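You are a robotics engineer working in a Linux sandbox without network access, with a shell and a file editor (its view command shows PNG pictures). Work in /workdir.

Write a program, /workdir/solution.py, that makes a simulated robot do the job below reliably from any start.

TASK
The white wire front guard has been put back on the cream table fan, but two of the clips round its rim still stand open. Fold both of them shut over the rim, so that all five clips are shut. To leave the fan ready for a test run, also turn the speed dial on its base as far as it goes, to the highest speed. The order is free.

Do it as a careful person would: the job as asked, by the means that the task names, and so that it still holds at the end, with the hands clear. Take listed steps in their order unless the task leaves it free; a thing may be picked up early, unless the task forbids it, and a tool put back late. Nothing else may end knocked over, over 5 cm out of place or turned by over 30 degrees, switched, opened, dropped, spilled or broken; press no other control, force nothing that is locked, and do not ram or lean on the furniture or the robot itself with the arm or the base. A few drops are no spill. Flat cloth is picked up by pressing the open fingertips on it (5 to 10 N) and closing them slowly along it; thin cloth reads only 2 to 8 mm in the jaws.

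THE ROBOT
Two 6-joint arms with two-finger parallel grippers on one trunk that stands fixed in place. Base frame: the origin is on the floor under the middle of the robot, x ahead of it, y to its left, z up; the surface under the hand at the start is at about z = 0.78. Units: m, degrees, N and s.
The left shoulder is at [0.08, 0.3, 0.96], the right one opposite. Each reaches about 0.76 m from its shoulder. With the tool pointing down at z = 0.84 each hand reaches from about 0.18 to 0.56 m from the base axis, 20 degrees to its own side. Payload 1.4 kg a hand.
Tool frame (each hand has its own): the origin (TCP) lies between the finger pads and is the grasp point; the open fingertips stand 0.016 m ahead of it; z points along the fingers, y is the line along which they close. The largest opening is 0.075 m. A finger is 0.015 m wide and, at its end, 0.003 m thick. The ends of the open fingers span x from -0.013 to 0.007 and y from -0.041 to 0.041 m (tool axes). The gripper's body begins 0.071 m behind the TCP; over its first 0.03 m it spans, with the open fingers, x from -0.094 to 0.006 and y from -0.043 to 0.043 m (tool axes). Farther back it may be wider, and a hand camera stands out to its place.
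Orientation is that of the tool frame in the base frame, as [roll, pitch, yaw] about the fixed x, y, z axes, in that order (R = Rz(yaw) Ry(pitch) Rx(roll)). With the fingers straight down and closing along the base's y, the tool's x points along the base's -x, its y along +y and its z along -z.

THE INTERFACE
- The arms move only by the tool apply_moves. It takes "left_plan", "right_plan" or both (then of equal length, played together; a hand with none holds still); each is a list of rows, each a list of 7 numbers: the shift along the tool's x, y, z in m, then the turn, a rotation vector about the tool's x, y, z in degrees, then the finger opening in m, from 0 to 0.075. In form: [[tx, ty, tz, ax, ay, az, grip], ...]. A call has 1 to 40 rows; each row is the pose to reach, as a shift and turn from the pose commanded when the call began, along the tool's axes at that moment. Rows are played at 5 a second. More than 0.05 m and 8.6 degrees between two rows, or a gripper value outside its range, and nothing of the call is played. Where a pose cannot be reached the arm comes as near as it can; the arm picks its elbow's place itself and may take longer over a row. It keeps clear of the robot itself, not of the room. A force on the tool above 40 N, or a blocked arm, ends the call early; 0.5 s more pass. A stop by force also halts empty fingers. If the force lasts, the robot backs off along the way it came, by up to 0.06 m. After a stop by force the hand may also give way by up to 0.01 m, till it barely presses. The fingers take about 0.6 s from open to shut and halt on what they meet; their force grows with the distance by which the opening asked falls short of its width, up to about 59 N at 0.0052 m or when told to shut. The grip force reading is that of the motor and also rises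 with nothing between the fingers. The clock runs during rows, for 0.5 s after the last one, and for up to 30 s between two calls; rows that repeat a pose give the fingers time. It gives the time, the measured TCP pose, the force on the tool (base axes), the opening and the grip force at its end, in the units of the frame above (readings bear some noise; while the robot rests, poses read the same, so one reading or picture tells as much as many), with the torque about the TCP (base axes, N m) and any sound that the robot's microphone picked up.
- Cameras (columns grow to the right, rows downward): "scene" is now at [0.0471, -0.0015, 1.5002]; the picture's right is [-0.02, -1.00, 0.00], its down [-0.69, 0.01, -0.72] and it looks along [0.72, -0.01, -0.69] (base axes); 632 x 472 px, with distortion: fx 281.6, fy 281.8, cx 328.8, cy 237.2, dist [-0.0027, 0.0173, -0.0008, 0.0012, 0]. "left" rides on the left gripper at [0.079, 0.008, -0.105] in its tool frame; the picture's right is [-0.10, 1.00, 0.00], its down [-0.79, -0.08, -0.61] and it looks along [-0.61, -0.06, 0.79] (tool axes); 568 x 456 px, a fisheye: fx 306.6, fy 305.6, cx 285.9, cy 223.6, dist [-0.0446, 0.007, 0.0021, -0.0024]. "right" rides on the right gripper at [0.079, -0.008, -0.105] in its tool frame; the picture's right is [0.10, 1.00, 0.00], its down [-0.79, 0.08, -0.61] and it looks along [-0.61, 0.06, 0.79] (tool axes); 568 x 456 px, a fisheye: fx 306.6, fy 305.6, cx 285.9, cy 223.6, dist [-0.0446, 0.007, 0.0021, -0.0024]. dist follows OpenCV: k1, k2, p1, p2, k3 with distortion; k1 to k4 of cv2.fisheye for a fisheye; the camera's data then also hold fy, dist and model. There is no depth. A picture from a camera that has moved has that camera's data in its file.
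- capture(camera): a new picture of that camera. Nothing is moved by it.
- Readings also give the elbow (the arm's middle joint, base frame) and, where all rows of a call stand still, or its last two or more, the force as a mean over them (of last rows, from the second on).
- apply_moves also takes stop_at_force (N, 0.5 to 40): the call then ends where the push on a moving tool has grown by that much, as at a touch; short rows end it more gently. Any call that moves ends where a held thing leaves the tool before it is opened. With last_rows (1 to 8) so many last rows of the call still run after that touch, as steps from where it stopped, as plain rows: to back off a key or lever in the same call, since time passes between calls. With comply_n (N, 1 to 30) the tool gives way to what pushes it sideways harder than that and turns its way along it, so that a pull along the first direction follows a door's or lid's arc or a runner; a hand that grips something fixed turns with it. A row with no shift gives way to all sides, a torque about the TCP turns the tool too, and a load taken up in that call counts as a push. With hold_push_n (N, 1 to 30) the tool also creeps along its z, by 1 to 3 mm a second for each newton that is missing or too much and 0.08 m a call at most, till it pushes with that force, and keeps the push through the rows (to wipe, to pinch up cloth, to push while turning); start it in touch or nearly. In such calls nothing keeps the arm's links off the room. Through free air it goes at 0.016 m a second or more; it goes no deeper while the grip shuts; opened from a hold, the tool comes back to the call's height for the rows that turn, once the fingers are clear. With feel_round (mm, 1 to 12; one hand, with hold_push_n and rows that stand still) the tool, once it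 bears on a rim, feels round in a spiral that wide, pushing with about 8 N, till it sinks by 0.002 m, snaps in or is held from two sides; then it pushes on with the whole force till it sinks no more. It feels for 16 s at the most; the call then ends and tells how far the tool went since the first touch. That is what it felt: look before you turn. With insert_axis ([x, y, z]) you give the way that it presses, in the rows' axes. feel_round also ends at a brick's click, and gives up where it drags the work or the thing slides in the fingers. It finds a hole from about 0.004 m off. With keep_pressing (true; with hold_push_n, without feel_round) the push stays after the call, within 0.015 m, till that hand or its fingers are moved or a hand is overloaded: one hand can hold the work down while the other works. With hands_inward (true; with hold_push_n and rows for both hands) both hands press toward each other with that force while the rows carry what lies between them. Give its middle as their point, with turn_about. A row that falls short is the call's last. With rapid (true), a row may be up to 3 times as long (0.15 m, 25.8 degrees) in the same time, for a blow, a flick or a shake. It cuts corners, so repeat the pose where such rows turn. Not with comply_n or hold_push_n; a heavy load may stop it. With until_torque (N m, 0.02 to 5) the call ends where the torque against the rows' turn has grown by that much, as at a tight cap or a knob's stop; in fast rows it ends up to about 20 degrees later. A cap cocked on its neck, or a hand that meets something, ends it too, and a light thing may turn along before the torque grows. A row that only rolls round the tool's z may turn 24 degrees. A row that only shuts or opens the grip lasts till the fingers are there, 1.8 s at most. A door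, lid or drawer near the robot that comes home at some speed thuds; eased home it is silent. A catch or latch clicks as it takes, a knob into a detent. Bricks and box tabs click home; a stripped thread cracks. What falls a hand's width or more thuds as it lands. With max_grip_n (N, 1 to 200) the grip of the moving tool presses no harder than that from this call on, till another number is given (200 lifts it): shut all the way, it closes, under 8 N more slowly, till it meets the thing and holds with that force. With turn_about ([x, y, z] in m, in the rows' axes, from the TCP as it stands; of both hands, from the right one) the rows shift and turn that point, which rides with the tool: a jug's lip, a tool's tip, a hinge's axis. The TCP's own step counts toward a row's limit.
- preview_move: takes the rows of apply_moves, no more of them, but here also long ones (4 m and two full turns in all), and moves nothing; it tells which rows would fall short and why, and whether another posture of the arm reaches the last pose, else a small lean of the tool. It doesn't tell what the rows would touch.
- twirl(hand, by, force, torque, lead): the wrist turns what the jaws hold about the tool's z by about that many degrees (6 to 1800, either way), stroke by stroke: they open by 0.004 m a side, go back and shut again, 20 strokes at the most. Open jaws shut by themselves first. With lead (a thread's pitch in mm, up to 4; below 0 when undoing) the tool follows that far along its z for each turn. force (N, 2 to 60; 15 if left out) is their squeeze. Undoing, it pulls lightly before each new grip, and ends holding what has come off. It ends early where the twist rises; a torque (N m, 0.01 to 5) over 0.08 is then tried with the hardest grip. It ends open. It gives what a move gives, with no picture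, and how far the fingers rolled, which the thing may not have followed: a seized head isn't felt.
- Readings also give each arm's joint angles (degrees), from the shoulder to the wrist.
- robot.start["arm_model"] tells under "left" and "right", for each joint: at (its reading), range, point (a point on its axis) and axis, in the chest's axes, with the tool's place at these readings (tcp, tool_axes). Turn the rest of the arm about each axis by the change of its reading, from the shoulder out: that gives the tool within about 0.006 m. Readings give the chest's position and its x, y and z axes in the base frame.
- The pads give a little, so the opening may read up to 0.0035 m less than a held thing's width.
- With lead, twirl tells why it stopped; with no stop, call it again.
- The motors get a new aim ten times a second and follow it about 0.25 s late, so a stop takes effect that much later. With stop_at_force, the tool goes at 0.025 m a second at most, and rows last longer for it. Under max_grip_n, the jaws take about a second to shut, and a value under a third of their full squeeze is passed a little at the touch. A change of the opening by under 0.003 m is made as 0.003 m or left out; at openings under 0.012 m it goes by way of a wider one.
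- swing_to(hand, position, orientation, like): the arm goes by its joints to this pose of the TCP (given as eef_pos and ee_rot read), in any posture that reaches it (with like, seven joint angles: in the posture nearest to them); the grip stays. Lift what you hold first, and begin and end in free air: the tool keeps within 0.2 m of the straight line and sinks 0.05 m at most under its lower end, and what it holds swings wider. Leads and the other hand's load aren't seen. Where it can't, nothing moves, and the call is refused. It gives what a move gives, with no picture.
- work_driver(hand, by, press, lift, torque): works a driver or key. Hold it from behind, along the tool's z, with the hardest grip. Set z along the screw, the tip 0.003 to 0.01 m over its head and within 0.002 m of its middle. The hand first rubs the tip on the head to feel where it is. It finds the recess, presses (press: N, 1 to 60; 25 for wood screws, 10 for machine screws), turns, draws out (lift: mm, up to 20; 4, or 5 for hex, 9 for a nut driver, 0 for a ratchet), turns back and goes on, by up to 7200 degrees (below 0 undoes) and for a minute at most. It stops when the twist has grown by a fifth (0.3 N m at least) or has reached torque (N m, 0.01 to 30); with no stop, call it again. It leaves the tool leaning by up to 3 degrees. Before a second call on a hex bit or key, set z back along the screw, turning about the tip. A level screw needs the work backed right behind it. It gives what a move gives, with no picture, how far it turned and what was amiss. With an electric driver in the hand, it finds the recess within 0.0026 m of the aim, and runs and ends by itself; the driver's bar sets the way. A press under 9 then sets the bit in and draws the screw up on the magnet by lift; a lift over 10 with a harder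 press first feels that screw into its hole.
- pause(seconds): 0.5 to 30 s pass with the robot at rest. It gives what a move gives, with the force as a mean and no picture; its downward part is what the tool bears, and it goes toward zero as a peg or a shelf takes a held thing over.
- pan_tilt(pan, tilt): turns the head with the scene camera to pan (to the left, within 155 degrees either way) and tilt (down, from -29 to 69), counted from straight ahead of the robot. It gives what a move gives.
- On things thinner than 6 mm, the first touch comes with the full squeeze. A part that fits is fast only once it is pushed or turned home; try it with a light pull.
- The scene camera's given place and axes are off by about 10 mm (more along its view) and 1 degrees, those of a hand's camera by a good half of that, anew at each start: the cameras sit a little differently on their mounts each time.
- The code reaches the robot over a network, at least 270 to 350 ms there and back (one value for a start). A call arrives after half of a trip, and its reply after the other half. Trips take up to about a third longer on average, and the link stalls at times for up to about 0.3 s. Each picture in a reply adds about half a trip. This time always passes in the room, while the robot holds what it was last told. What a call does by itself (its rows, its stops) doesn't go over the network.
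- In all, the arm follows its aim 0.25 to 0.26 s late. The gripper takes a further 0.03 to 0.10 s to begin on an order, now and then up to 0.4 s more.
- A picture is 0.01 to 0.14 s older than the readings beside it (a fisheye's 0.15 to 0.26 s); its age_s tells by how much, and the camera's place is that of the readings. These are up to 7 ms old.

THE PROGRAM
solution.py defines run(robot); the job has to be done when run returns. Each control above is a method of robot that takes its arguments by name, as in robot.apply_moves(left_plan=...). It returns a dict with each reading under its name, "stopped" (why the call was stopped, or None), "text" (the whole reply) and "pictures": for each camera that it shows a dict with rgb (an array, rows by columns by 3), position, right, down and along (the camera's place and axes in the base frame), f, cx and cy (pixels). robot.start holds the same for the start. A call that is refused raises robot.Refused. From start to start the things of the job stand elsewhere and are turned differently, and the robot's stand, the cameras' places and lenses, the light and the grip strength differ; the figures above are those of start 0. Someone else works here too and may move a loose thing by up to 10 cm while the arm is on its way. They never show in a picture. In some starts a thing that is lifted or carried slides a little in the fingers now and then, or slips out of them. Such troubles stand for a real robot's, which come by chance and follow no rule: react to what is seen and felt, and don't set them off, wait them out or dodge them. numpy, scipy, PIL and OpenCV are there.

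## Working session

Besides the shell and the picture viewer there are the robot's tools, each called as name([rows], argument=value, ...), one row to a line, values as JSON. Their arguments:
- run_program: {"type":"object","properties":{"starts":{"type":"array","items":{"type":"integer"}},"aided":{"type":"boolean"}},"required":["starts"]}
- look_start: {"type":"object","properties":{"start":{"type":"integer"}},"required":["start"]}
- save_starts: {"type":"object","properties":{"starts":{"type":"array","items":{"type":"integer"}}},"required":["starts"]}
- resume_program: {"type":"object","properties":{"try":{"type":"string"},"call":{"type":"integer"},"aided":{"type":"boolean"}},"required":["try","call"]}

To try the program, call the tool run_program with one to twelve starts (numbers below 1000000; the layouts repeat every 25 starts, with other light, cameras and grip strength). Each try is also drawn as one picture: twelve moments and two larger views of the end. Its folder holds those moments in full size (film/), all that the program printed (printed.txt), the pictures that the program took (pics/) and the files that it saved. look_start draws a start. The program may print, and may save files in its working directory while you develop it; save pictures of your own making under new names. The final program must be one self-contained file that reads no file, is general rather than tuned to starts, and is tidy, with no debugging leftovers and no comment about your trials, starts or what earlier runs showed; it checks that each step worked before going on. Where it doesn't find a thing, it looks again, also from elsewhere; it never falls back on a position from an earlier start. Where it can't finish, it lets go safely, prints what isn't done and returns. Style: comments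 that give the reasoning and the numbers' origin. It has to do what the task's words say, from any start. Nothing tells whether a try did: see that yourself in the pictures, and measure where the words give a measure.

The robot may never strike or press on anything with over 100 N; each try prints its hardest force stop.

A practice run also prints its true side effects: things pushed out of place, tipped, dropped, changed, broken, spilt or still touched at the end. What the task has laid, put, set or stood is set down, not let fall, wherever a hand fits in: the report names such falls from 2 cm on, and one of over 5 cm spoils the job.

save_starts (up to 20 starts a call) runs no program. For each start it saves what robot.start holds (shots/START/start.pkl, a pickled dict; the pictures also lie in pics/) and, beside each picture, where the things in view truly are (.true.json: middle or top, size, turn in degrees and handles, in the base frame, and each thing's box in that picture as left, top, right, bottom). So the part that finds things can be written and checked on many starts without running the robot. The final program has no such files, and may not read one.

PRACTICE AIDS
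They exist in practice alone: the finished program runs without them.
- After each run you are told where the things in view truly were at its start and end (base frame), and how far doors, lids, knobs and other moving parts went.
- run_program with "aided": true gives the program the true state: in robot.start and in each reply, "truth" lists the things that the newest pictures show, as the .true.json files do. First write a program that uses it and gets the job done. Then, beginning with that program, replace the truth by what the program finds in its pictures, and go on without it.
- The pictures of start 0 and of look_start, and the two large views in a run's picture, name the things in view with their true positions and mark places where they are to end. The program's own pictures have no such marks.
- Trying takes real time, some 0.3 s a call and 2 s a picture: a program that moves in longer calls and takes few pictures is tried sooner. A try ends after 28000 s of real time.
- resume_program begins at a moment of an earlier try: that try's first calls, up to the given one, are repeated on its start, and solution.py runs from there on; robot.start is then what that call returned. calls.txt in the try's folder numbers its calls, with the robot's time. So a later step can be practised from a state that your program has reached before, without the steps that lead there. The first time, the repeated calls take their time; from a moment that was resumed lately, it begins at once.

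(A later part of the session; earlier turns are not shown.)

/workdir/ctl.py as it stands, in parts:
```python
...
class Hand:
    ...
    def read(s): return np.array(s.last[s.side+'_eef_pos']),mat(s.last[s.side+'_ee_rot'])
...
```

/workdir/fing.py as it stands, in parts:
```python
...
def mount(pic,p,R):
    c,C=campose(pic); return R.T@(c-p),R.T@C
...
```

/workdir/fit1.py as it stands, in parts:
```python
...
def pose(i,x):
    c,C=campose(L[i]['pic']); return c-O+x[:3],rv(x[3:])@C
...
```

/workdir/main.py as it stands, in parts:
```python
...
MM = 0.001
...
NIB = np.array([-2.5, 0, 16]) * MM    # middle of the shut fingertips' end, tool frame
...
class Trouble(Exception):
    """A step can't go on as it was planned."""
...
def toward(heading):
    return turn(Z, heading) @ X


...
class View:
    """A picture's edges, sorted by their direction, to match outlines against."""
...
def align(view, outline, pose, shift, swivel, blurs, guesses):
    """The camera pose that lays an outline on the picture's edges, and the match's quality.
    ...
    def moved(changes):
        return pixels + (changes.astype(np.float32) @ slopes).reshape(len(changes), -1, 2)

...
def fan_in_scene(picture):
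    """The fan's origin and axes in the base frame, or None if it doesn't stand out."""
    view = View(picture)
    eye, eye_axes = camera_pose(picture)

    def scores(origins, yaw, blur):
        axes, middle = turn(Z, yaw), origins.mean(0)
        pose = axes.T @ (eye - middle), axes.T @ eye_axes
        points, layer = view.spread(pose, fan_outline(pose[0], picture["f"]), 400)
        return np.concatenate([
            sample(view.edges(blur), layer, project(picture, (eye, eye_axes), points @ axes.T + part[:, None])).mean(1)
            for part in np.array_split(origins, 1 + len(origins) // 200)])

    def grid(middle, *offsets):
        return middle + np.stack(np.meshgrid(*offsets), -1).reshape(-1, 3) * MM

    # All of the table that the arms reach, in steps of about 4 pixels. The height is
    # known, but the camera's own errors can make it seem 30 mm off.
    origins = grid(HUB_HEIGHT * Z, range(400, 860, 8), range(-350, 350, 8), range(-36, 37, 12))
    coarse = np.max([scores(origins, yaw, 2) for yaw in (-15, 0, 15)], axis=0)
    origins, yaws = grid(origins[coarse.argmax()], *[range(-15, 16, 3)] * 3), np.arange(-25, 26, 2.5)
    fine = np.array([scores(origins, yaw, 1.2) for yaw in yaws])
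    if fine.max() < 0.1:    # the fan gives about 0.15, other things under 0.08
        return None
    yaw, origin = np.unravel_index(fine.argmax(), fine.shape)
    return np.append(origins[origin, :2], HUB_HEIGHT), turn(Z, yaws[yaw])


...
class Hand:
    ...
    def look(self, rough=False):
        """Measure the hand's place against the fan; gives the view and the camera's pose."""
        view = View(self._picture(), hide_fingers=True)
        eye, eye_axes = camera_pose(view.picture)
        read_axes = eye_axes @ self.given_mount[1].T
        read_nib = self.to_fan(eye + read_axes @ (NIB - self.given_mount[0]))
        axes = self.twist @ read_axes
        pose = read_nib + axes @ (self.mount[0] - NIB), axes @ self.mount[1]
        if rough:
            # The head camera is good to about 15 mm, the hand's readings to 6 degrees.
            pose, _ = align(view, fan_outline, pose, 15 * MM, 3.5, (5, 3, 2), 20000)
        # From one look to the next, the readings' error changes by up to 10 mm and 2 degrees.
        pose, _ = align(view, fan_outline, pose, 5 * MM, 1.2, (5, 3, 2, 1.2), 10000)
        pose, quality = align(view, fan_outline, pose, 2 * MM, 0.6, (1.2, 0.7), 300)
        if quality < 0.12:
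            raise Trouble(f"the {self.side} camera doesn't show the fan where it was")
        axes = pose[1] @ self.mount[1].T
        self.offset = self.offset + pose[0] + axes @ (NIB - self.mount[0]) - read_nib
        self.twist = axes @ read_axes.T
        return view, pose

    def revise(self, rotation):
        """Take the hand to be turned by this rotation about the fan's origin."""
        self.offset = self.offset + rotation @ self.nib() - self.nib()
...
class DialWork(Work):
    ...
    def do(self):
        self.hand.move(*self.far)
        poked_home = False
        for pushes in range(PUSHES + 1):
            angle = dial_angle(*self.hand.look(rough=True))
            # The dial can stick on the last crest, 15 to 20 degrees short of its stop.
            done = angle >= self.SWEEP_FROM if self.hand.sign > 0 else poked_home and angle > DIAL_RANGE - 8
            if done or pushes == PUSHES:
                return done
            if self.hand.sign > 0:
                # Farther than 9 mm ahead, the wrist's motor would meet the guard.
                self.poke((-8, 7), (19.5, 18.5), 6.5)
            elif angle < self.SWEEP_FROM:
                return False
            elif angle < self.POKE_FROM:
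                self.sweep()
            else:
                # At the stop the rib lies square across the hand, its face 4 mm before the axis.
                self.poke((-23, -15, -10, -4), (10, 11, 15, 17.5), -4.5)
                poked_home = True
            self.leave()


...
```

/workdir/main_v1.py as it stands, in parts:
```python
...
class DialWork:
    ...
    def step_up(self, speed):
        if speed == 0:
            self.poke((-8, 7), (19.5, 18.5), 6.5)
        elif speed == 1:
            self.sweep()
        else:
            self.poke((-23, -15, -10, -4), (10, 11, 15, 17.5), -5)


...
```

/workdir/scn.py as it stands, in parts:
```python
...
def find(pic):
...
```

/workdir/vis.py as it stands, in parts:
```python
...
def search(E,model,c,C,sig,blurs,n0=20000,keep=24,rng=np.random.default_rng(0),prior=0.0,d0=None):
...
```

run_program(starts=[3,6,7,8], aided=true)

```text
start 3: the program ran to its end; ended at 252 s after 155 calls; force stops 0; side effects: none; picture: runs/015_start3/film.png
truly, at the start (base frame, m): second table fan guard clip middle [0.586, 0.119, 1.125], turned to 100.0 degrees (shut 0.0, open 100.0); fifth table fan guard clip middle [0.586, -0.219, 1.125], turned to 100.0 degrees (shut 0.0, open 100.0); table fan speed dial middle [0.665, -0.05, 0.825], turned to 0.0 degrees (shut 0.0, open 120.0); second pedestal fan guard clip middle [0.617, 0.307, 0.84], turned to 100.0 degrees (shut 0.0, open 100.0); fourth table fan guard clip middle [0.599, -0.154, 0.927], turned to 0.0 degrees (shut 0.0, open 100.0); third table fan guard clip middle [0.599, 0.054, 0.927], turned to 0.0 degrees (shut 0.0, open 100.0); table fan front guard middle [0.561, -0.05, 1.07], turned -90.0 degrees; soap paste tin middle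 [0.73, -0.37, 0.79], turned 0.0 degrees; table fan rotor nut middle [0.581, -0.05, 1.07], turned -90.0 degrees; table fan rotor middle [0.621, -0.065, 1.059], turned -90.0 degrees; table fan guard screw middle [0.666, -0.05, 1.014], turned -90.0 degrees; third pedestal fan guard clip middle [0.657, 0.587, 0.84], turned to 100.0 degrees (shut 0.0, open 100.0); table fan rear guard middle [0.631, -0.05, 1.07], turned -90.0 degrees; spares drawer middle [0.544, -0.013, 0.647], slid to 0.0 (shut 0.0, open 0.36); pedestal fan guard screw middle [0.616, 0.662, 0.793], turned 0.0 degrees; table fan middle [0.745, -0.05, 0.894], turned 0.0 degrees
truly, at the end (base frame, m): second table fan guard clip middle [0.599, 0.118, 1.124], turned to -0.0 degrees (shut 0.0, open 100.0); fifth table fan guard clip middle [0.599, -0.218, 1.124], turned to -0.0 degrees (shut 0.0, open 100.0); table fan speed dial middle [0.665, -0.05, 0.825], turned to 120.0 degrees (shut 0.0, open 120.0); fourth table fan guard clip middle [0.599, -0.154, 0.927], turned to 0.0 degrees (shut 0.0, open 100.0); second pedestal fan guard clip middle [0.617, 0.307, 0.84], turned to 100.0 degrees (shut 0.0, open 100.0); table fan front guard middle [0.561, -0.05, 1.07], turned -90.0 degrees; third table fan guard clip middle [0.599, 0.054, 0.927], turned to 0.0 degrees (shut 0.0, open 100.0); table fan rotor nut middle [0.581, -0.05, 1.07], turned -90.0 degrees; table fan rotor middle [0.621, -0.066, 1.059], turned -90.0 degrees; table fan rear guard middle [0.631, -0.05, 1.07], turned -90.0 degrees; table fan guard screw middle [0.666, -0.05, 1.014], turned -90.0 degrees; soap paste tin middle [0.73, -0.37, 0.79], turned 0.0 degrees; spares drawer middle [0.544, -0.013, 0.647], slid to 0.0 (shut 0.0, open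 0.36)
truly, parts that move: second table fan guard clip turns from 0 (shut) to 100 (open) degrees: 100 at the start, -0 to 100 on the way, -0 at the end; fifth table fan guard clip turns from 0 (shut) to 100 (open) degrees: 100 at the start, -0 to 100 on the way, -0 at the end; table fan speed dial turns from 0 (shut) to 120 (open) degrees: 0 at the start, 0 to 120 on the way, 120 at the end; second pedestal fan guard clip turns from 0 (shut) to 100 (open) degrees: 100 at the start, 100 to 100 on the way, 100 at the end; fourth table fan guard clip turns from 0 (shut) to 100 (open) degrees: 0 at the start, 0 to 0 on the way, 0 at the end; third table fan guard clip turns from 0 (shut) to 100 (open) degrees: 0 at the start, 0 to 0 on the way, 0 at the end; third pedestal fan guard clip turns from 0 (shut) to 100 (open) degrees: 100 at the start, 100 to 100 on the way, 100 at the end; spares drawer slides from 0 (shut) to 360 (open) mm: 0 at the start, 0 to 0 on the way, 0 at the end
-3 41 41 121 120 oooossoooossBoth clips are shut and the dial is at its stop.

start 6: the program ran to its end; ended at 254 s after 157 calls; force stops 0; side effects: none; picture: runs/015_start6/film.png
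truly, at the start (base frame, m): second table fan guard clip middle [0.636, 0.169, 1.125], turned to 100.0 degrees (shut 0.0, open 100.0); fifth table fan guard clip middle [0.636, -0.169, 1.125], turned to 100.0 degrees (shut 0.0, open 100.0); table fan speed dial middle [0.715, 0.0, 0.825], turned to 0.0 degrees (shut 0.0, open 120.0); second pedestal fan guard clip middle [0.667, 0.357, 0.84], turned to 100.0 degrees (shut 0.0, open 100.0); fourth table fan guard clip middle [0.649, -0.104, 0.927], turned to 0.0 degrees (shut 0.0, open 100.0); third table fan guard clip middle [0.649, 0.104, 0.927], turned to 0.0 degrees (shut 0.0, open 100.0); soap paste tin middle [0.71, -0.196, 0.79], turned 0.0 degrees; table fan front guard middle [0.611, 0.0, 1.07], turned -90.0 degrees; spares drawer middle [0.594, 0.037, 0.647], slid to 0.0 (shut 0.0, open 0.36); table fan rotor nut middle [0.631, 0.0, 1.07], turned -90.0 degrees; table fan guard screw middle [0.716, 0.056, 1.07], turned -90.0 degrees; table fan rotor middle [0.671, -0.015, 1.059], turned -90.0 degrees
truly, at the end (base frame, m): second table fan guard clip middle [0.65, 0.169, 1.124], turned to -0.0 degrees (shut 0.0, open 100.0); fifth table fan guard clip middle [0.649, -0.167, 1.124], turned to -0.0 degrees (shut 0.0, open 100.0); table fan speed dial middle [0.716, 0.0, 0.825], turned to 119.9 degrees (shut 0.0, open 120.0); third table fan guard clip middle [0.65, 0.104, 0.927], turned to 0.0 degrees (shut 0.0, open 100.0); fourth table fan guard clip middle [0.65, -0.103, 0.927], turned to 0.0 degrees (shut 0.0, open 100.0); second pedestal fan guard clip middle [0.667, 0.357, 0.84], turned to 100.0 degrees (shut 0.0, open 100.0); table fan front guard middle [0.612, 0.001, 1.07], turned -90.0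 degrees; table fan rotor nut middle [0.632, 0.001, 1.07], turned -90.0 degrees; soap paste tin middle [0.71, -0.196, 0.79], turned 0.0 degrees; table fan rotor middle [0.673, -0.015, 1.059], turned -90.0 degrees
truly, parts that move: second table fan guard clip turns from 0 (shut) to 100 (open) degrees: 100 at the start, -0 to 100 on the way, -0 at the end; fifth table fan guard clip turns from 0 (shut) to 100 (open) degrees: 100 at the start, -0 to 100 on the way, -0 at the end; table fan speed dial turns from 0 (shut) to 120 (open) degrees: 0 at the start, 0 to 120 on the way, 119.9 at the end; second pedestal fan guard clip turns from 0 (shut) to 100 (open) degrees: 100 at the start, 100 to 100 on the way, 100 at the end; fourth table fan guard clip turns from 0 (shut) to 100 (open) degrees: 0 at the start, 0 to 0 on the way, 0 at the end; third table fan guard clip turns from 0 (shut) to 100 (open) degrees: 0 at the start, 0 to 0 on the way, 0 at the end; spares drawer slides from 0 (shut) to 360 (open) mm: 0 at the start, 0 to 0 on the way, 0 at the end; table fan motor turns from 0 (shut) to 42 (open) degrees: 0 at the start, 0 to 0 on the way, 0 at the end
-2 48 38 117 119 oooossoooossBoth clips are shut and the dial is at its stop.

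start 7: the program ran to its end; ended at 254 s after 156 calls; force stops 0; side effects: none; picture: runs/015_start7/film.png
truly, at the start (base frame, m): second table fan guard clip middle [0.586, 0.169, 1.125], turned to 100.0 degrees (shut 0.0, open 100.0); fifth table fan guard clip middle [0.586, -0.169, 1.125], turned to 100.0 degrees (shut 0.0, open 100.0); table fan speed dial middle [0.665, 0.0, 0.825], turned to 0.0 degrees (shut 0.0, open 120.0); soap paste tin middle [0.492, -0.32, 0.79], turned 0.0 degrees; second pedestal fan guard clip middle [0.617, 0.357, 0.84], turned to 100.0 degrees (shut 0.0, open 100.0); third table fan guard clip middle [0.599, 0.104, 0.927], turned to 0.0 degrees (shut 0.0, open 100.0); fourth table fan guard clip middle [0.599, -0.104, 0.927], turned to 0.0 degrees (shut 0.0, open 100.0); table fan front guard middle [0.561, 0.0, 1.07], turned -90.0 degrees; spares drawer middle [0.544, 0.037, 0.647], slid to 0.0 (shut 0.0, open 0.36); table fan rotor nut middle [0.581, 0.0, 1.07], turned -90.0 degrees; table fan guard screw middle [0.666, 0.056, 1.07], turned -90.0 degrees; table fan rotor middle [0.621, -0.015, 1.059], turned -90.0 degrees; table fan guard screw middle [0.666, 0.0, 1.014], turned -90.0 degrees; table fan rear guard middle [0.631, 0.0, 1.07], turned -90.0 degrees; third pedestal fan guard clip middle [0.657, 0.637, 0.84], turned to 100.0 degrees (shut 0.0, open 100.0)
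truly, at the end (base frame, m): second table fan guard clip middle [0.599, 0.168, 1.124], turned to 0.1 degrees (shut 0.0, open 100.0); fifth table fan guard clip middle [0.599, -0.168, 1.124], turned to -0.0 degrees (shut 0.0, open 100.0); table fan speed dial middle [0.665, 0.0, 0.825], turned to 120.0 degrees (shut 0.0, open 120.0); soap paste tin middle [0.492, -0.32, 0.79], turned 0.0 degrees; fourth table fan guard clip middle [0.599, -0.104, 0.927], turned to 0.0 degrees (shut 0.0, open 100.0); third table fan guard clip middle [0.599, 0.104, 0.927], turned to 0.0 degrees (shut 0.0, open 100.0); second pedestal fan guard clip middle [0.617, 0.357, 0.84], turned to 100.0 degrees (shut 0.0, open 100.0); table fan front guard middle [0.561, 0.0, 1.07], turned -90.0 degrees; table fan rotor nut middle [0.581, 0.0, 1.07], turned -90.0 degrees; table fan rotor middle [0.621, -0.016, 1.059], turned -90.0 degrees; table fan rear guard middle [0.631, 0.0, 1.07], turned -90.0 degrees; table fan guard screw middle [0.666, 0.0, 1.014], turned -90.0 degrees; spares drawer middle [0.544, 0.037, 0.647], slid to 0.0 (shut 0.0, open 0.36)
truly, parts that move: second table fan guard clip turns from 0 (shut) to 100 (open) degrees: 100 at the start, 0.1 to 100 on the way, 0.1 at the end; fifth table fan guard clip turns from 0 (shut) to 100 (open) degrees: 100 at the start, -0 to 100 on the way, -0 at the end; table fan speed dial turns from 0 (shut) to 120 (open) degrees: 0 at the start, 0 to 120 on the way, 120 at the end; second pedestal fan guard clip turns from 0 (shut) to 100 (open) degrees: 100 at the start, 100 to 100 on the way, 100 at the end; third table fan guard clip turns from 0 (shut) to 100 (open) degrees: 0 at the start, 0 to 0 on the way, 0 at the end; fourth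 table fan guard clip turns from 0 (shut) to 100 (open) degrees: 0 at the start, 0 to 0 on the way, 0 at the end; spares drawer slides from 0 (shut) to 360 (open) mm: 0 at the start, 0 to 0 on the way, 0 at the end; third pedestal fan guard clip turns from 0 (shut) to 100 (open) degrees: 100 at the start, 100 to 100 on the way, 100 at the end
-1 40 39 106 123 oooossoooossBoth clips are shut and the dial is at its stop.

start 8: the program ran to its end; ended at 252 s after 157 calls; force stops 0; side effects: none; picture: runs/015_start8/film.png
truly, at the start (base frame, m): second table fan guard clip middle [0.586, 0.169, 1.125], turned to 100.0 degrees (shut 0.0, open 100.0); fifth table fan guard clip middle [0.586, -0.169, 1.125], turned to 100.0 degrees (shut 0.0, open 100.0); table fan speed dial middle [0.665, 0.0, 0.825], turned to 0.0 degrees (shut 0.0, open 120.0); soap paste tin middle [0.561, -0.32, 0.79], turned 0.0 degrees; second pedestal fan guard clip middle [0.617, 0.357, 0.84], turned to 100.0 degrees (shut 0.0, open 100.0); fourth table fan guard clip middle [0.599, -0.104, 0.927], turned to 0.0 degrees (shut 0.0, open 100.0); third table fan guard clip middle [0.599, 0.104, 0.927], turned to 0.0 degrees (shut 0.0, open 100.0); table fan front guard middle [0.561, 0.0, 1.07], turned -90.0 degrees; spares drawer middle [0.544, 0.037, 0.647], slid to 0.0 (shut 0.0, open 0.36); table fan rotor nut middle [0.581, 0.0, 1.07], turned -90.0 degrees; table fan guard screw middle [0.666, 0.056, 1.07], turned -90.0 degrees; table fan rotor middle [0.621, -0.015, 1.059], turned -90.0 degrees; table fan guard screw middle [0.666, 0.0, 1.014], turned -90.0 degrees; third pedestal fan guard clip middle [0.657, 0.637, 0.84], turned to 100.0 degrees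 (shut 0.0, open 100.0); table fan rear guard middle [0.631, 0.0, 1.07], turned -90.0 degrees
truly, at the end (base frame, m): second table fan guard clip middle [0.599, 0.168, 1.124], turned to -0.0 degrees (shut 0.0, open 100.0); fifth table fan guard clip middle [0.599, -0.168, 1.124], turned to -0.0 degrees (shut 0.0, open 100.0); table fan speed dial middle [0.665, 0.0, 0.825], turned to 120.0 degrees (shut 0.0, open 120.0); soap paste tin middle [0.561, -0.32, 0.79], turned 0.0 degrees; fourth table fan guard clip middle [0.599, -0.104, 0.927], turned to 0.0 degrees (shut 0.0, open 100.0); third table fan guard clip middle [0.599, 0.104, 0.927], turned to 0.0 degrees (shut 0.0, open 100.0); second pedestal fan guard clip middle [0.617, 0.357, 0.84], turned to 100.0 degrees (shut 0.0, open 100.0); table fan front guard middle [0.561, 0.0, 1.07], turned -90.0 degrees; table fan rotor nut middle [0.581, 0.0, 1.07], turned -90.0 degrees; table fan rotor middle [0.621, -0.016, 1.059], turned -90.0 degrees; table fan rear guard middle [0.631, 0.0, 1.07], turned -90.0 degrees; table fan guard screw middle [0.666, 0.0, 1.014], turned -90.0 degrees; spares drawer middle [0.544, 0.037, 0.647], slid to 0.0 (shut 0.0, open 0.36)
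truly, parts that move: second table fan guard clip turns from 0 (shut) to 100 (open) degrees: 100 at the start, -0 to 100 on the way, -0 at the end; fifth table fan guard clip turns from 0 (shut) to 100 (open) degrees: 100 at the start, -0 to 100 on the way, -0 at the end; table fan speed dial turns from 0 (shut) to 120 (open) degrees: 0 at the start, 0 to 120 on the way, 120 at the end; second pedestal fan guard clip turns from 0 (shut) to 100 (open) degrees: 100 at the start, 100 to 100 on the way, 100 at the end; fourth table fan guard clip turns from 0 (shut) to 100 (open) degrees: 0 at the start, 0 to 0 on the way, 0 at the end; third table fan guard clip turns from 0 (shut) to 100 (open) degrees: 0 at the start, 0 to 0 on the way, 0 at the end; spares drawer slides from 0 (shut) to 360 (open) mm: 0 at the start, 0 to 0 on the way, 0 at the end; third pedestal fan guard clip turns from 0 (shut) to 100 (open) degrees: 100 at the start, 100 to 100 on the way, 100 at the end
0 38 46 104 121 oooossoooossBoth clips are shut and the dial is at its stop.
```

```bash
cd /workdir && cat > sm.py <<'EOF'
import sys,re,glob,numpy as np
for r in sys.argv[1:]:
    T=open(r+'/trace.txt').read().split('\n')
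    q=[float(m.group(1)) for l in T for m in [re.search(r' q ([\d.]+)',l)] if m]
    rolls=[float(l.split()[2]) for l in T if l.startswith('CLIP')]
    print(r,'qmin',min(q),'rolls',rolls,[l for l in T if 'FAILED' in l or 'NO FAN' in l])
    print('   FAN',[l[4:] for l in T if l.startswith('FAN')])
    # push segments: runs of >=4 steer lines
    seg=[];cur=[]
    for l in T:
        if l.startswith('   want'): cur.append(l)
        else:
            if len(cur)>=4: seg.append((cur,l))
            cur=[]
    for cur,nx in seg:
        A=np.array([[float(x) for x in re.findall(r'-?\d+\.?\d*',l)[:12]] for l in cur])
        dial=abs(A[0,2]-14.5)<0.1
        P=A[:-3] if dial else A
        lag=P[:,:3]-P[:,3:6]
        print('   ','dial' if dial else 'clip','end want',P[-1,:2],'at',P[-1,3:6],'maxlag',np.abs(lag).max(0).round(1),'Fx',P[:,9].min(),'z',A[:,5].min(),A[:,5].max(),'clk',[i-len(P)+1 for i,l in enumerate(cur) if 'click' in l],nx[nx.find(' L='):])
EOF
python sm.py runs/015_*
```

```text
runs/015_start3 qmin 0.18 rolls [-1.6, 0.0, -0.2, -0.4, 0.6, 0.6, 0.0, 0.0, 0.2, -0.4, 0.2, 0.0] []
   FAN ['[ 594.  -46. 1070.] 0.0', '[ 597.  -46. 1070.] 0.0', '[ 597.  -46. 1070.] 0.0', '[ 594.  -46. 1070.] 0.0']
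    dial end want [ 9.5 18.5] at [ 8.4 18.4 14.4] maxlag [1.1 1.1 1.8] Fx -8.2 z 12.7 16.3 clk [1]  L=100 R=100 D=40 M=-0.0 [0.561, -0.05]
    dial end want [-6.5 26.7] at [-7.  20.  13.8] maxlag [ 3.7 29.7  0.7] Fx -4.8 z 9.8 15.1 clk [0, 1]  L=100 R=100 D=120 M=-0.0 [0.561, -0.05]
    dial end want [-3.  17.5] at [-4.2 16.5 15.2] maxlag [1.2 1.1 1.1] Fx -5.8 z 12.8 16.4 clk []  L=100 R=100 D=120 M=-0.0 [0.561, -0.05]
    clip end want [14.  3.] at [11.4  9.9  0.3] maxlag [2.6 6.9 2.9] Fx -7.1 z -0.7 2.9 clk [0]  L=100 R=-0 D=120 M=0.0 [0.561, -0.05]
    clip end want [9. 9.] at [8.3 8.8 0.4] maxlag [2.  2.1 2.9] Fx -6.3 z -1.6 2.9 clk [0]  L=-0 R=-0 D=120 M=0.0 [0.561, -0.05]
runs/015_start6 qmin 0.17 rolls [0.6, 0.6, 0.4, -0.4, -0.6, 0.0, -2.0, 1.2, -1.0, 1.2, 0.2, 0.8] []
   FAN ['[ 633.  -14. 1070.] 0.0', '[ 635.  -14. 1070.] 0.0', '[ 635.  -14. 1070.] 0.0', '[ 635.  -14. 1070.] 0.0']
    dial end want [ 9.5 18.5] at [ 7.2 19.9 17.1] maxlag [2.3 1.4 2.6] Fx -11.5 z 13.7 17.1 clk [1]  L=100 R=100 D=40 M=0.0 [0.611, 0.0]
    dial end want [-7.2 36.9] at [-6.5 37.5 13.8] maxlag [ 4.5 40.2  1.1] Fx -12.6 z 11.9 18.4 clk [0]  L=100 R=100 D=120 M=0.0 [0.611, 0.0]
    dial end want [-0.5 17.5] at [-3.8 16.2 14.7] maxlag [3.3 1.3 1.1] Fx -16.1 z 13.8 15.6 clk []  L=100 R=100 D=120 M=0.0 [0.612, 0.001]
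    clip end want [12.  6.] at [11.2 10.1 -0.4] maxlag [1.9 4.8 2.9] Fx -7.7 z -0.5 2.9 clk [0]  L=100 R=-0 D=120 M=0.0 [0.612, 0.001]
    clip end want [9. 9.] at [ 8.7  7.6 -0.1] maxlag [1.4 1.9 2. ] Fx -7.0 z -0.1 2.0 clk [0]  L=-0 R=-0 D=120 M=0.0 [0.612, 0.001]
runs/015_start7 qmin 0.14 rolls [0.8, -1.2, 0.8, 0.2, -0.8, 0.0, -0.2, -0.2, 0.4, -0.2, 0.4, -0.2] []
   FAN ['[ 600.   -1. 1070.] 0.0', '[ 600.   -1. 1070.] 0.0', '[ 600.   -1. 1070.] 0.0', '[ 600.   -1. 1070.] 0.0']
    dial end want [ 9.5 18.5] at [ 7.7 18.5 14.1] maxlag [2.2 1.  0.9] Fx -11.8 z 11.1 15.4 clk [1]  L=100 R=100 D=40 M=-0.0 [0.561, 0.0]
    dial end want [-9.  26.9] at [-10.1  18.2  14.6] maxlag [ 3.  30.3  2. ] Fx -6.9 z 9.5 19.2 clk [0]  L=100 R=100 D=103 M=-0.0 [0.561, 0.0]
    dial end want [-3.  17.5] at [-4.3 16.2 14.7] maxlag [1.3 1.3 0.6] Fx -11.6 z 10.0 18.6 clk [-1]  L=100 R=100 D=120 M=-0.0 [0.561, 0.0]
    clip end want [14.  3.] at [10.7  6.5  1.2] maxlag [3.3 3.5 1.8] Fx -6.6 z -0.3 1.8 clk [0]  L=100 R=-0 D=120 M=0.4 [0.561, -0.002]
    clip end want [12.  6.] at [ 8.8 10.6  1. ] maxlag [3.2 4.6 3.9] Fx -8.2 z -3.9 3.2 clk [0]  L=0 R=-0 D=120 M=0.0 [0.561, 0.0]
runs/015_start8 qmin 0.17 rolls [0.4, -0.8, -0.2, -0.4, 3.0, -2.2, 0.0, -0.8, 0.4, -0.2, -1.0, 0.8] []
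   FAN ['[ 581.    4. 1070.] -2.5', '[ 581.    4. 1070.] -2.5', '[ 581.    7. 1070.] 0.0', '[ 581.    5. 1070.] 0.0']
    dial end want [ 9.5 18.5] at [ 6.7 17.4 14.2] maxlag [2.8 1.6 1.3] Fx -11.0 z 9.5 14.9 clk [1]  L=100 R=100 D=40 M=-0.0 [0.561, 0.0]
    dial end want [-11.2  27. ] at [-12.1  16.6  12.9] maxlag [ 1.6 30.1  1.6] Fx -6.6 z 9.8 14.6 clk [0]  L=100 R=100 D=102 M=-0.0 [0.561, 0.0]
    dial end want [-0.5 17.5] at [-4.  14.1 14.1] maxlag [3.5 3.4 0.8] Fx -16.7 z 11.4 16.5 clk [-2]  L=100 R=100 D=120 M=0.0 [0.561, 0.0]
    clip end want [12.  6.] at [10.4  7.4  1.3] maxlag [1.6 1.4 1.3] Fx -7.2 z -0.4 1.3 clk [0]  L=100 R=-0 D=120 M=0.3 [0.561, -0.001]
    clip end want [14.  3.] at [10.3  7.9  1.1] maxlag [3.7 4.9 3.3] Fx -9.1 z 0.5 3.3 clk [0]  L=-0 R=-0 D=120 M=0.1 [0.561, 0.0]
```

View /workdir/runs/015_start8/film.png

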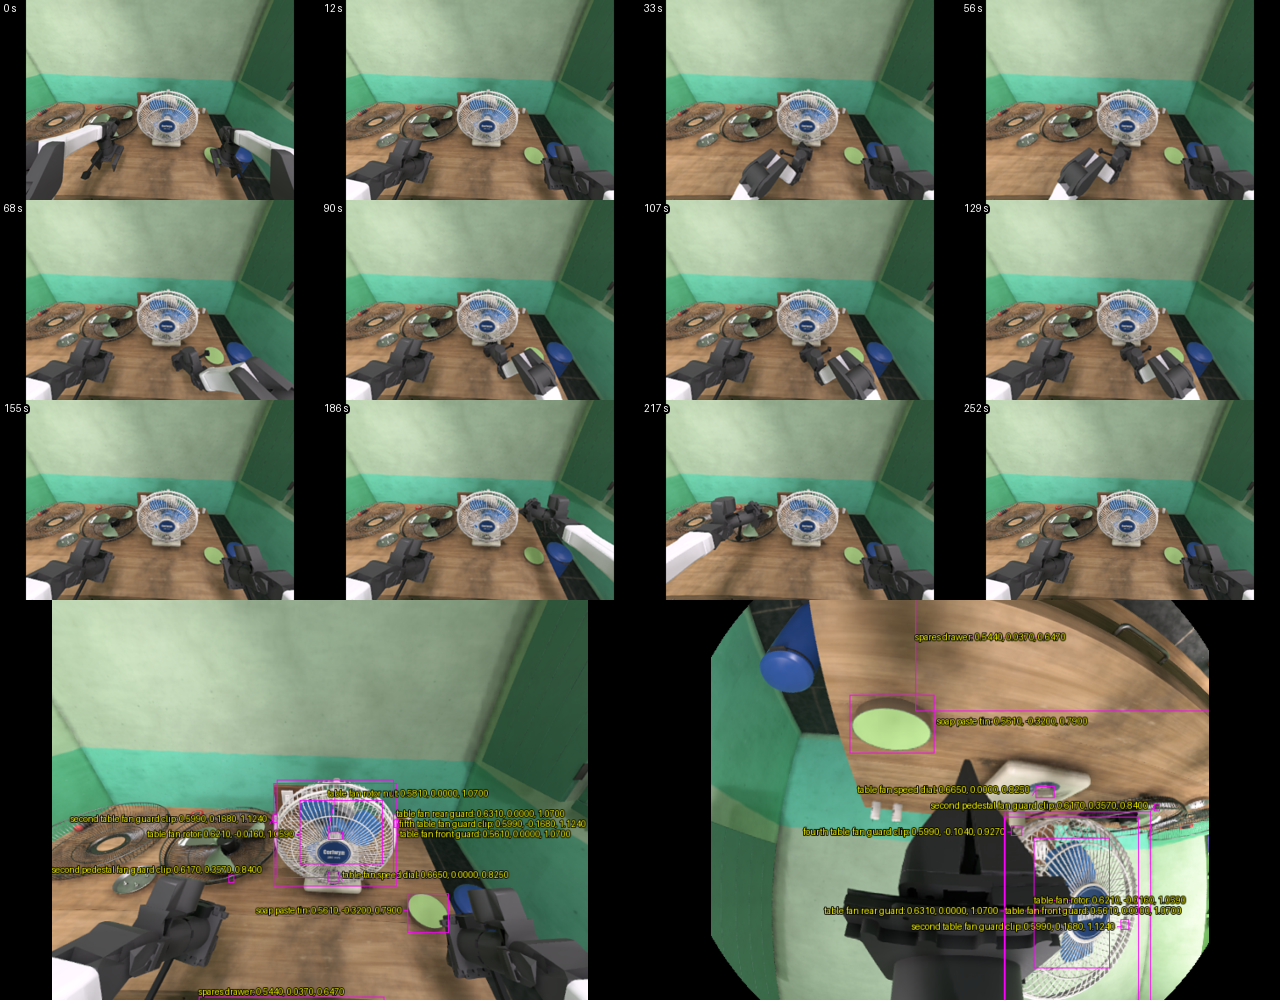

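```bash
cd /workdir && cat > rob2.py <<'EOF'
import sys,pickle,glob,time
from main import *
import multiprocessing as mp
cv2.setNumThreads(1)
np.set_printoptions(precision=2,suppress=True,linewidth=200)
def nibof(l,pose):
    axes=pose[1]@l['mount'][1].T
    return pose[0]+axes@(NIB-l['mount'][0])
def look(v,p,rough):
    if rough: p,_=align(v,fan_outline,p,15*MM,3.5,(5,3,2),20000)
    p,_=align(v,fan_outline,p,5*MM,1.2,(5,3,2,1.2),10000)
    return align(v,fan_outline,p,2*MM,0.6,(1.2,0.7),300)
def f(a):
    r,i,l=a; v=View(l['pic'],True); rng=np.random.default_rng(i*31+int(r.split('start')[1])); out=[]
    for d in (0.025,0.05,0.09):
        p=l['pose'][0]+toward(rng.uniform(0,360))*d,l['pose'][1]
        p2,q=look(v,p,l['rough']); e=(nibof(l,p2)-nibof(l,l['pose']))*1000
        out.append((l['tag']+str(l['rough']),d,np.linalg.norm(e[:2]),q,l['q']))
    return out
if __name__=='__main__':
    jobs=[]
    for r in sorted(glob.glob('runs/015_start*')):
        L=pickle.load(open(r+'/log.pkl','rb'))
        print(r,np.array([l['q'] for l in L if 'q' in l]))
        jobs+=[(r,i,l) for i,l in enumerate(L) if 'q' in l and i%2==0]
    with mp.Pool() as P: R=sum(P.map(f,jobs),[])
    for tag in sorted({x[0] for x in R}):
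        for d in (0.025,0.05,0.09):
            S=[x for x in R if x[0]==tag and x[1]==d]; bad=[x for x in S if x[2]>4]
            print(tag,d,len(bad),'/',len(S),np.sort([x[3] for x in bad])[::-1][:6],np.sort([x[3]/x[4] for x in bad])[::-1][:4])
EOF
export OMP_NUM_THREADS=1 OPENBLAS_NUM_THREADS=1; time python rob2.py
```

```text
runs/015_start3 [0.22 0.22 0.21 0.21 0.23 0.25 0.26 0.23 0.24 0.24 0.24 0.23 0.25 0.27 0.3  0.24 0.25 0.23 0.24 0.26 0.26 0.23 0.2  0.21 0.2  0.19 0.18 0.21 0.2  0.21 0.19 0.18 0.18 0.18 0.21 0.2 ]
runs/015_start6 [0.21 0.23 0.2  0.21 0.24 0.27 0.28 0.23 0.25 0.24 0.25 0.23 0.25 0.27 0.3  0.24 0.25 0.23 0.25 0.26 0.27 0.25 0.21 0.22 0.23 0.21 0.22 0.21 0.23 0.2  0.19 0.17 0.17 0.17 0.18 0.17]
runs/015_start7 [0.22 0.22 0.21 0.23 0.25 0.27 0.29 0.22 0.26 0.27 0.25 0.23 0.27 0.3  0.3  0.25 0.27 0.25 0.25 0.28 0.3  0.25 0.21 0.22 0.22 0.22 0.22 0.2  0.22 0.21 0.17 0.15 0.14 0.17 0.16 0.14]
runs/015_start8 [0.21 0.21 0.2  0.2  0.23 0.25 0.26 0.22 0.24 0.24 0.24 0.23 0.26 0.28 0.3  0.24 0.25 0.24 0.25 0.24 0.27 0.25 0.2  0.22 0.21 0.2  0.19 0.22 0.21 0.2  0.19 0.18 0.17 0.17 0.19 0.18]
enterFalse 0.025 5 / 36 [0.17 0.15 0.09 0.09 0.07] [0.67 0.63 0.35 0.33]
enterFalse 0.05 36 / 36 [0.13 0.13 0.11 0.11 0.1  0.09] [0.53 0.49 0.45 0.44]
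enterFalse 0.09 36 / 36 [0.12 0.12 0.09 0.08 0.08 0.08] [0.5  0.45 0.35 0.32]
looks_shutFalse 0.025 0 / 24 [] []
looks_shutFalse 0.05 22 / 24 [0.12 0.1  0.1  0.09 0.08 0.07] [0.64 0.57 0.54 0.41]
looks_shutFalse 0.09 24 / 24 [0.07 0.07 0.07 0.07 0.06 0.06] [0.41 0.37 0.37 0.35]
visitTrue 0.025 0 / 12 [] []
visitTrue 0.05 0 / 12 [] []
visitTrue 0.09 7 / 12 [0.15 0.13 0.12 0.11 0.1  0.09] [0.66 0.56 0.5  0.45]
real	0m57.997s
user	1m50.554s
sys	0m3.335s
```

```bash
cd /workdir && python - <<'EOF'
s=open('main.py').read()
old=s[s.index("        if quality < 0.12:"):s.index("        self.twist = axes @ read_axes.T")]
new='''        axes = pose[1] @ self.mount[1].T
        change = pose[0] + axes @ (NIB - self.mount[0]) - read_nib
        # A wide search finds better false matches; a jump in a narrow one means that the fan has moved.
        if quality < (0.15 if rough else 0.11) or (not rough and np.linalg.norm(change) > 18 * MM):
            raise Trouble(f"the {self.side} camera doesn't show the fan where it was")
        self.offset = self.offset + change
'''
s=s.replace(old,new).replace("(10, 11, 15, 17.5), -4.5)","(10, 11, 15, 17.5), -5)").replace("other things under 0.08","other things under 0.09")
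open('main.py','w').write(s)
EOF
cat main.py dev.py > solution.py
```

```text
(no output)
```

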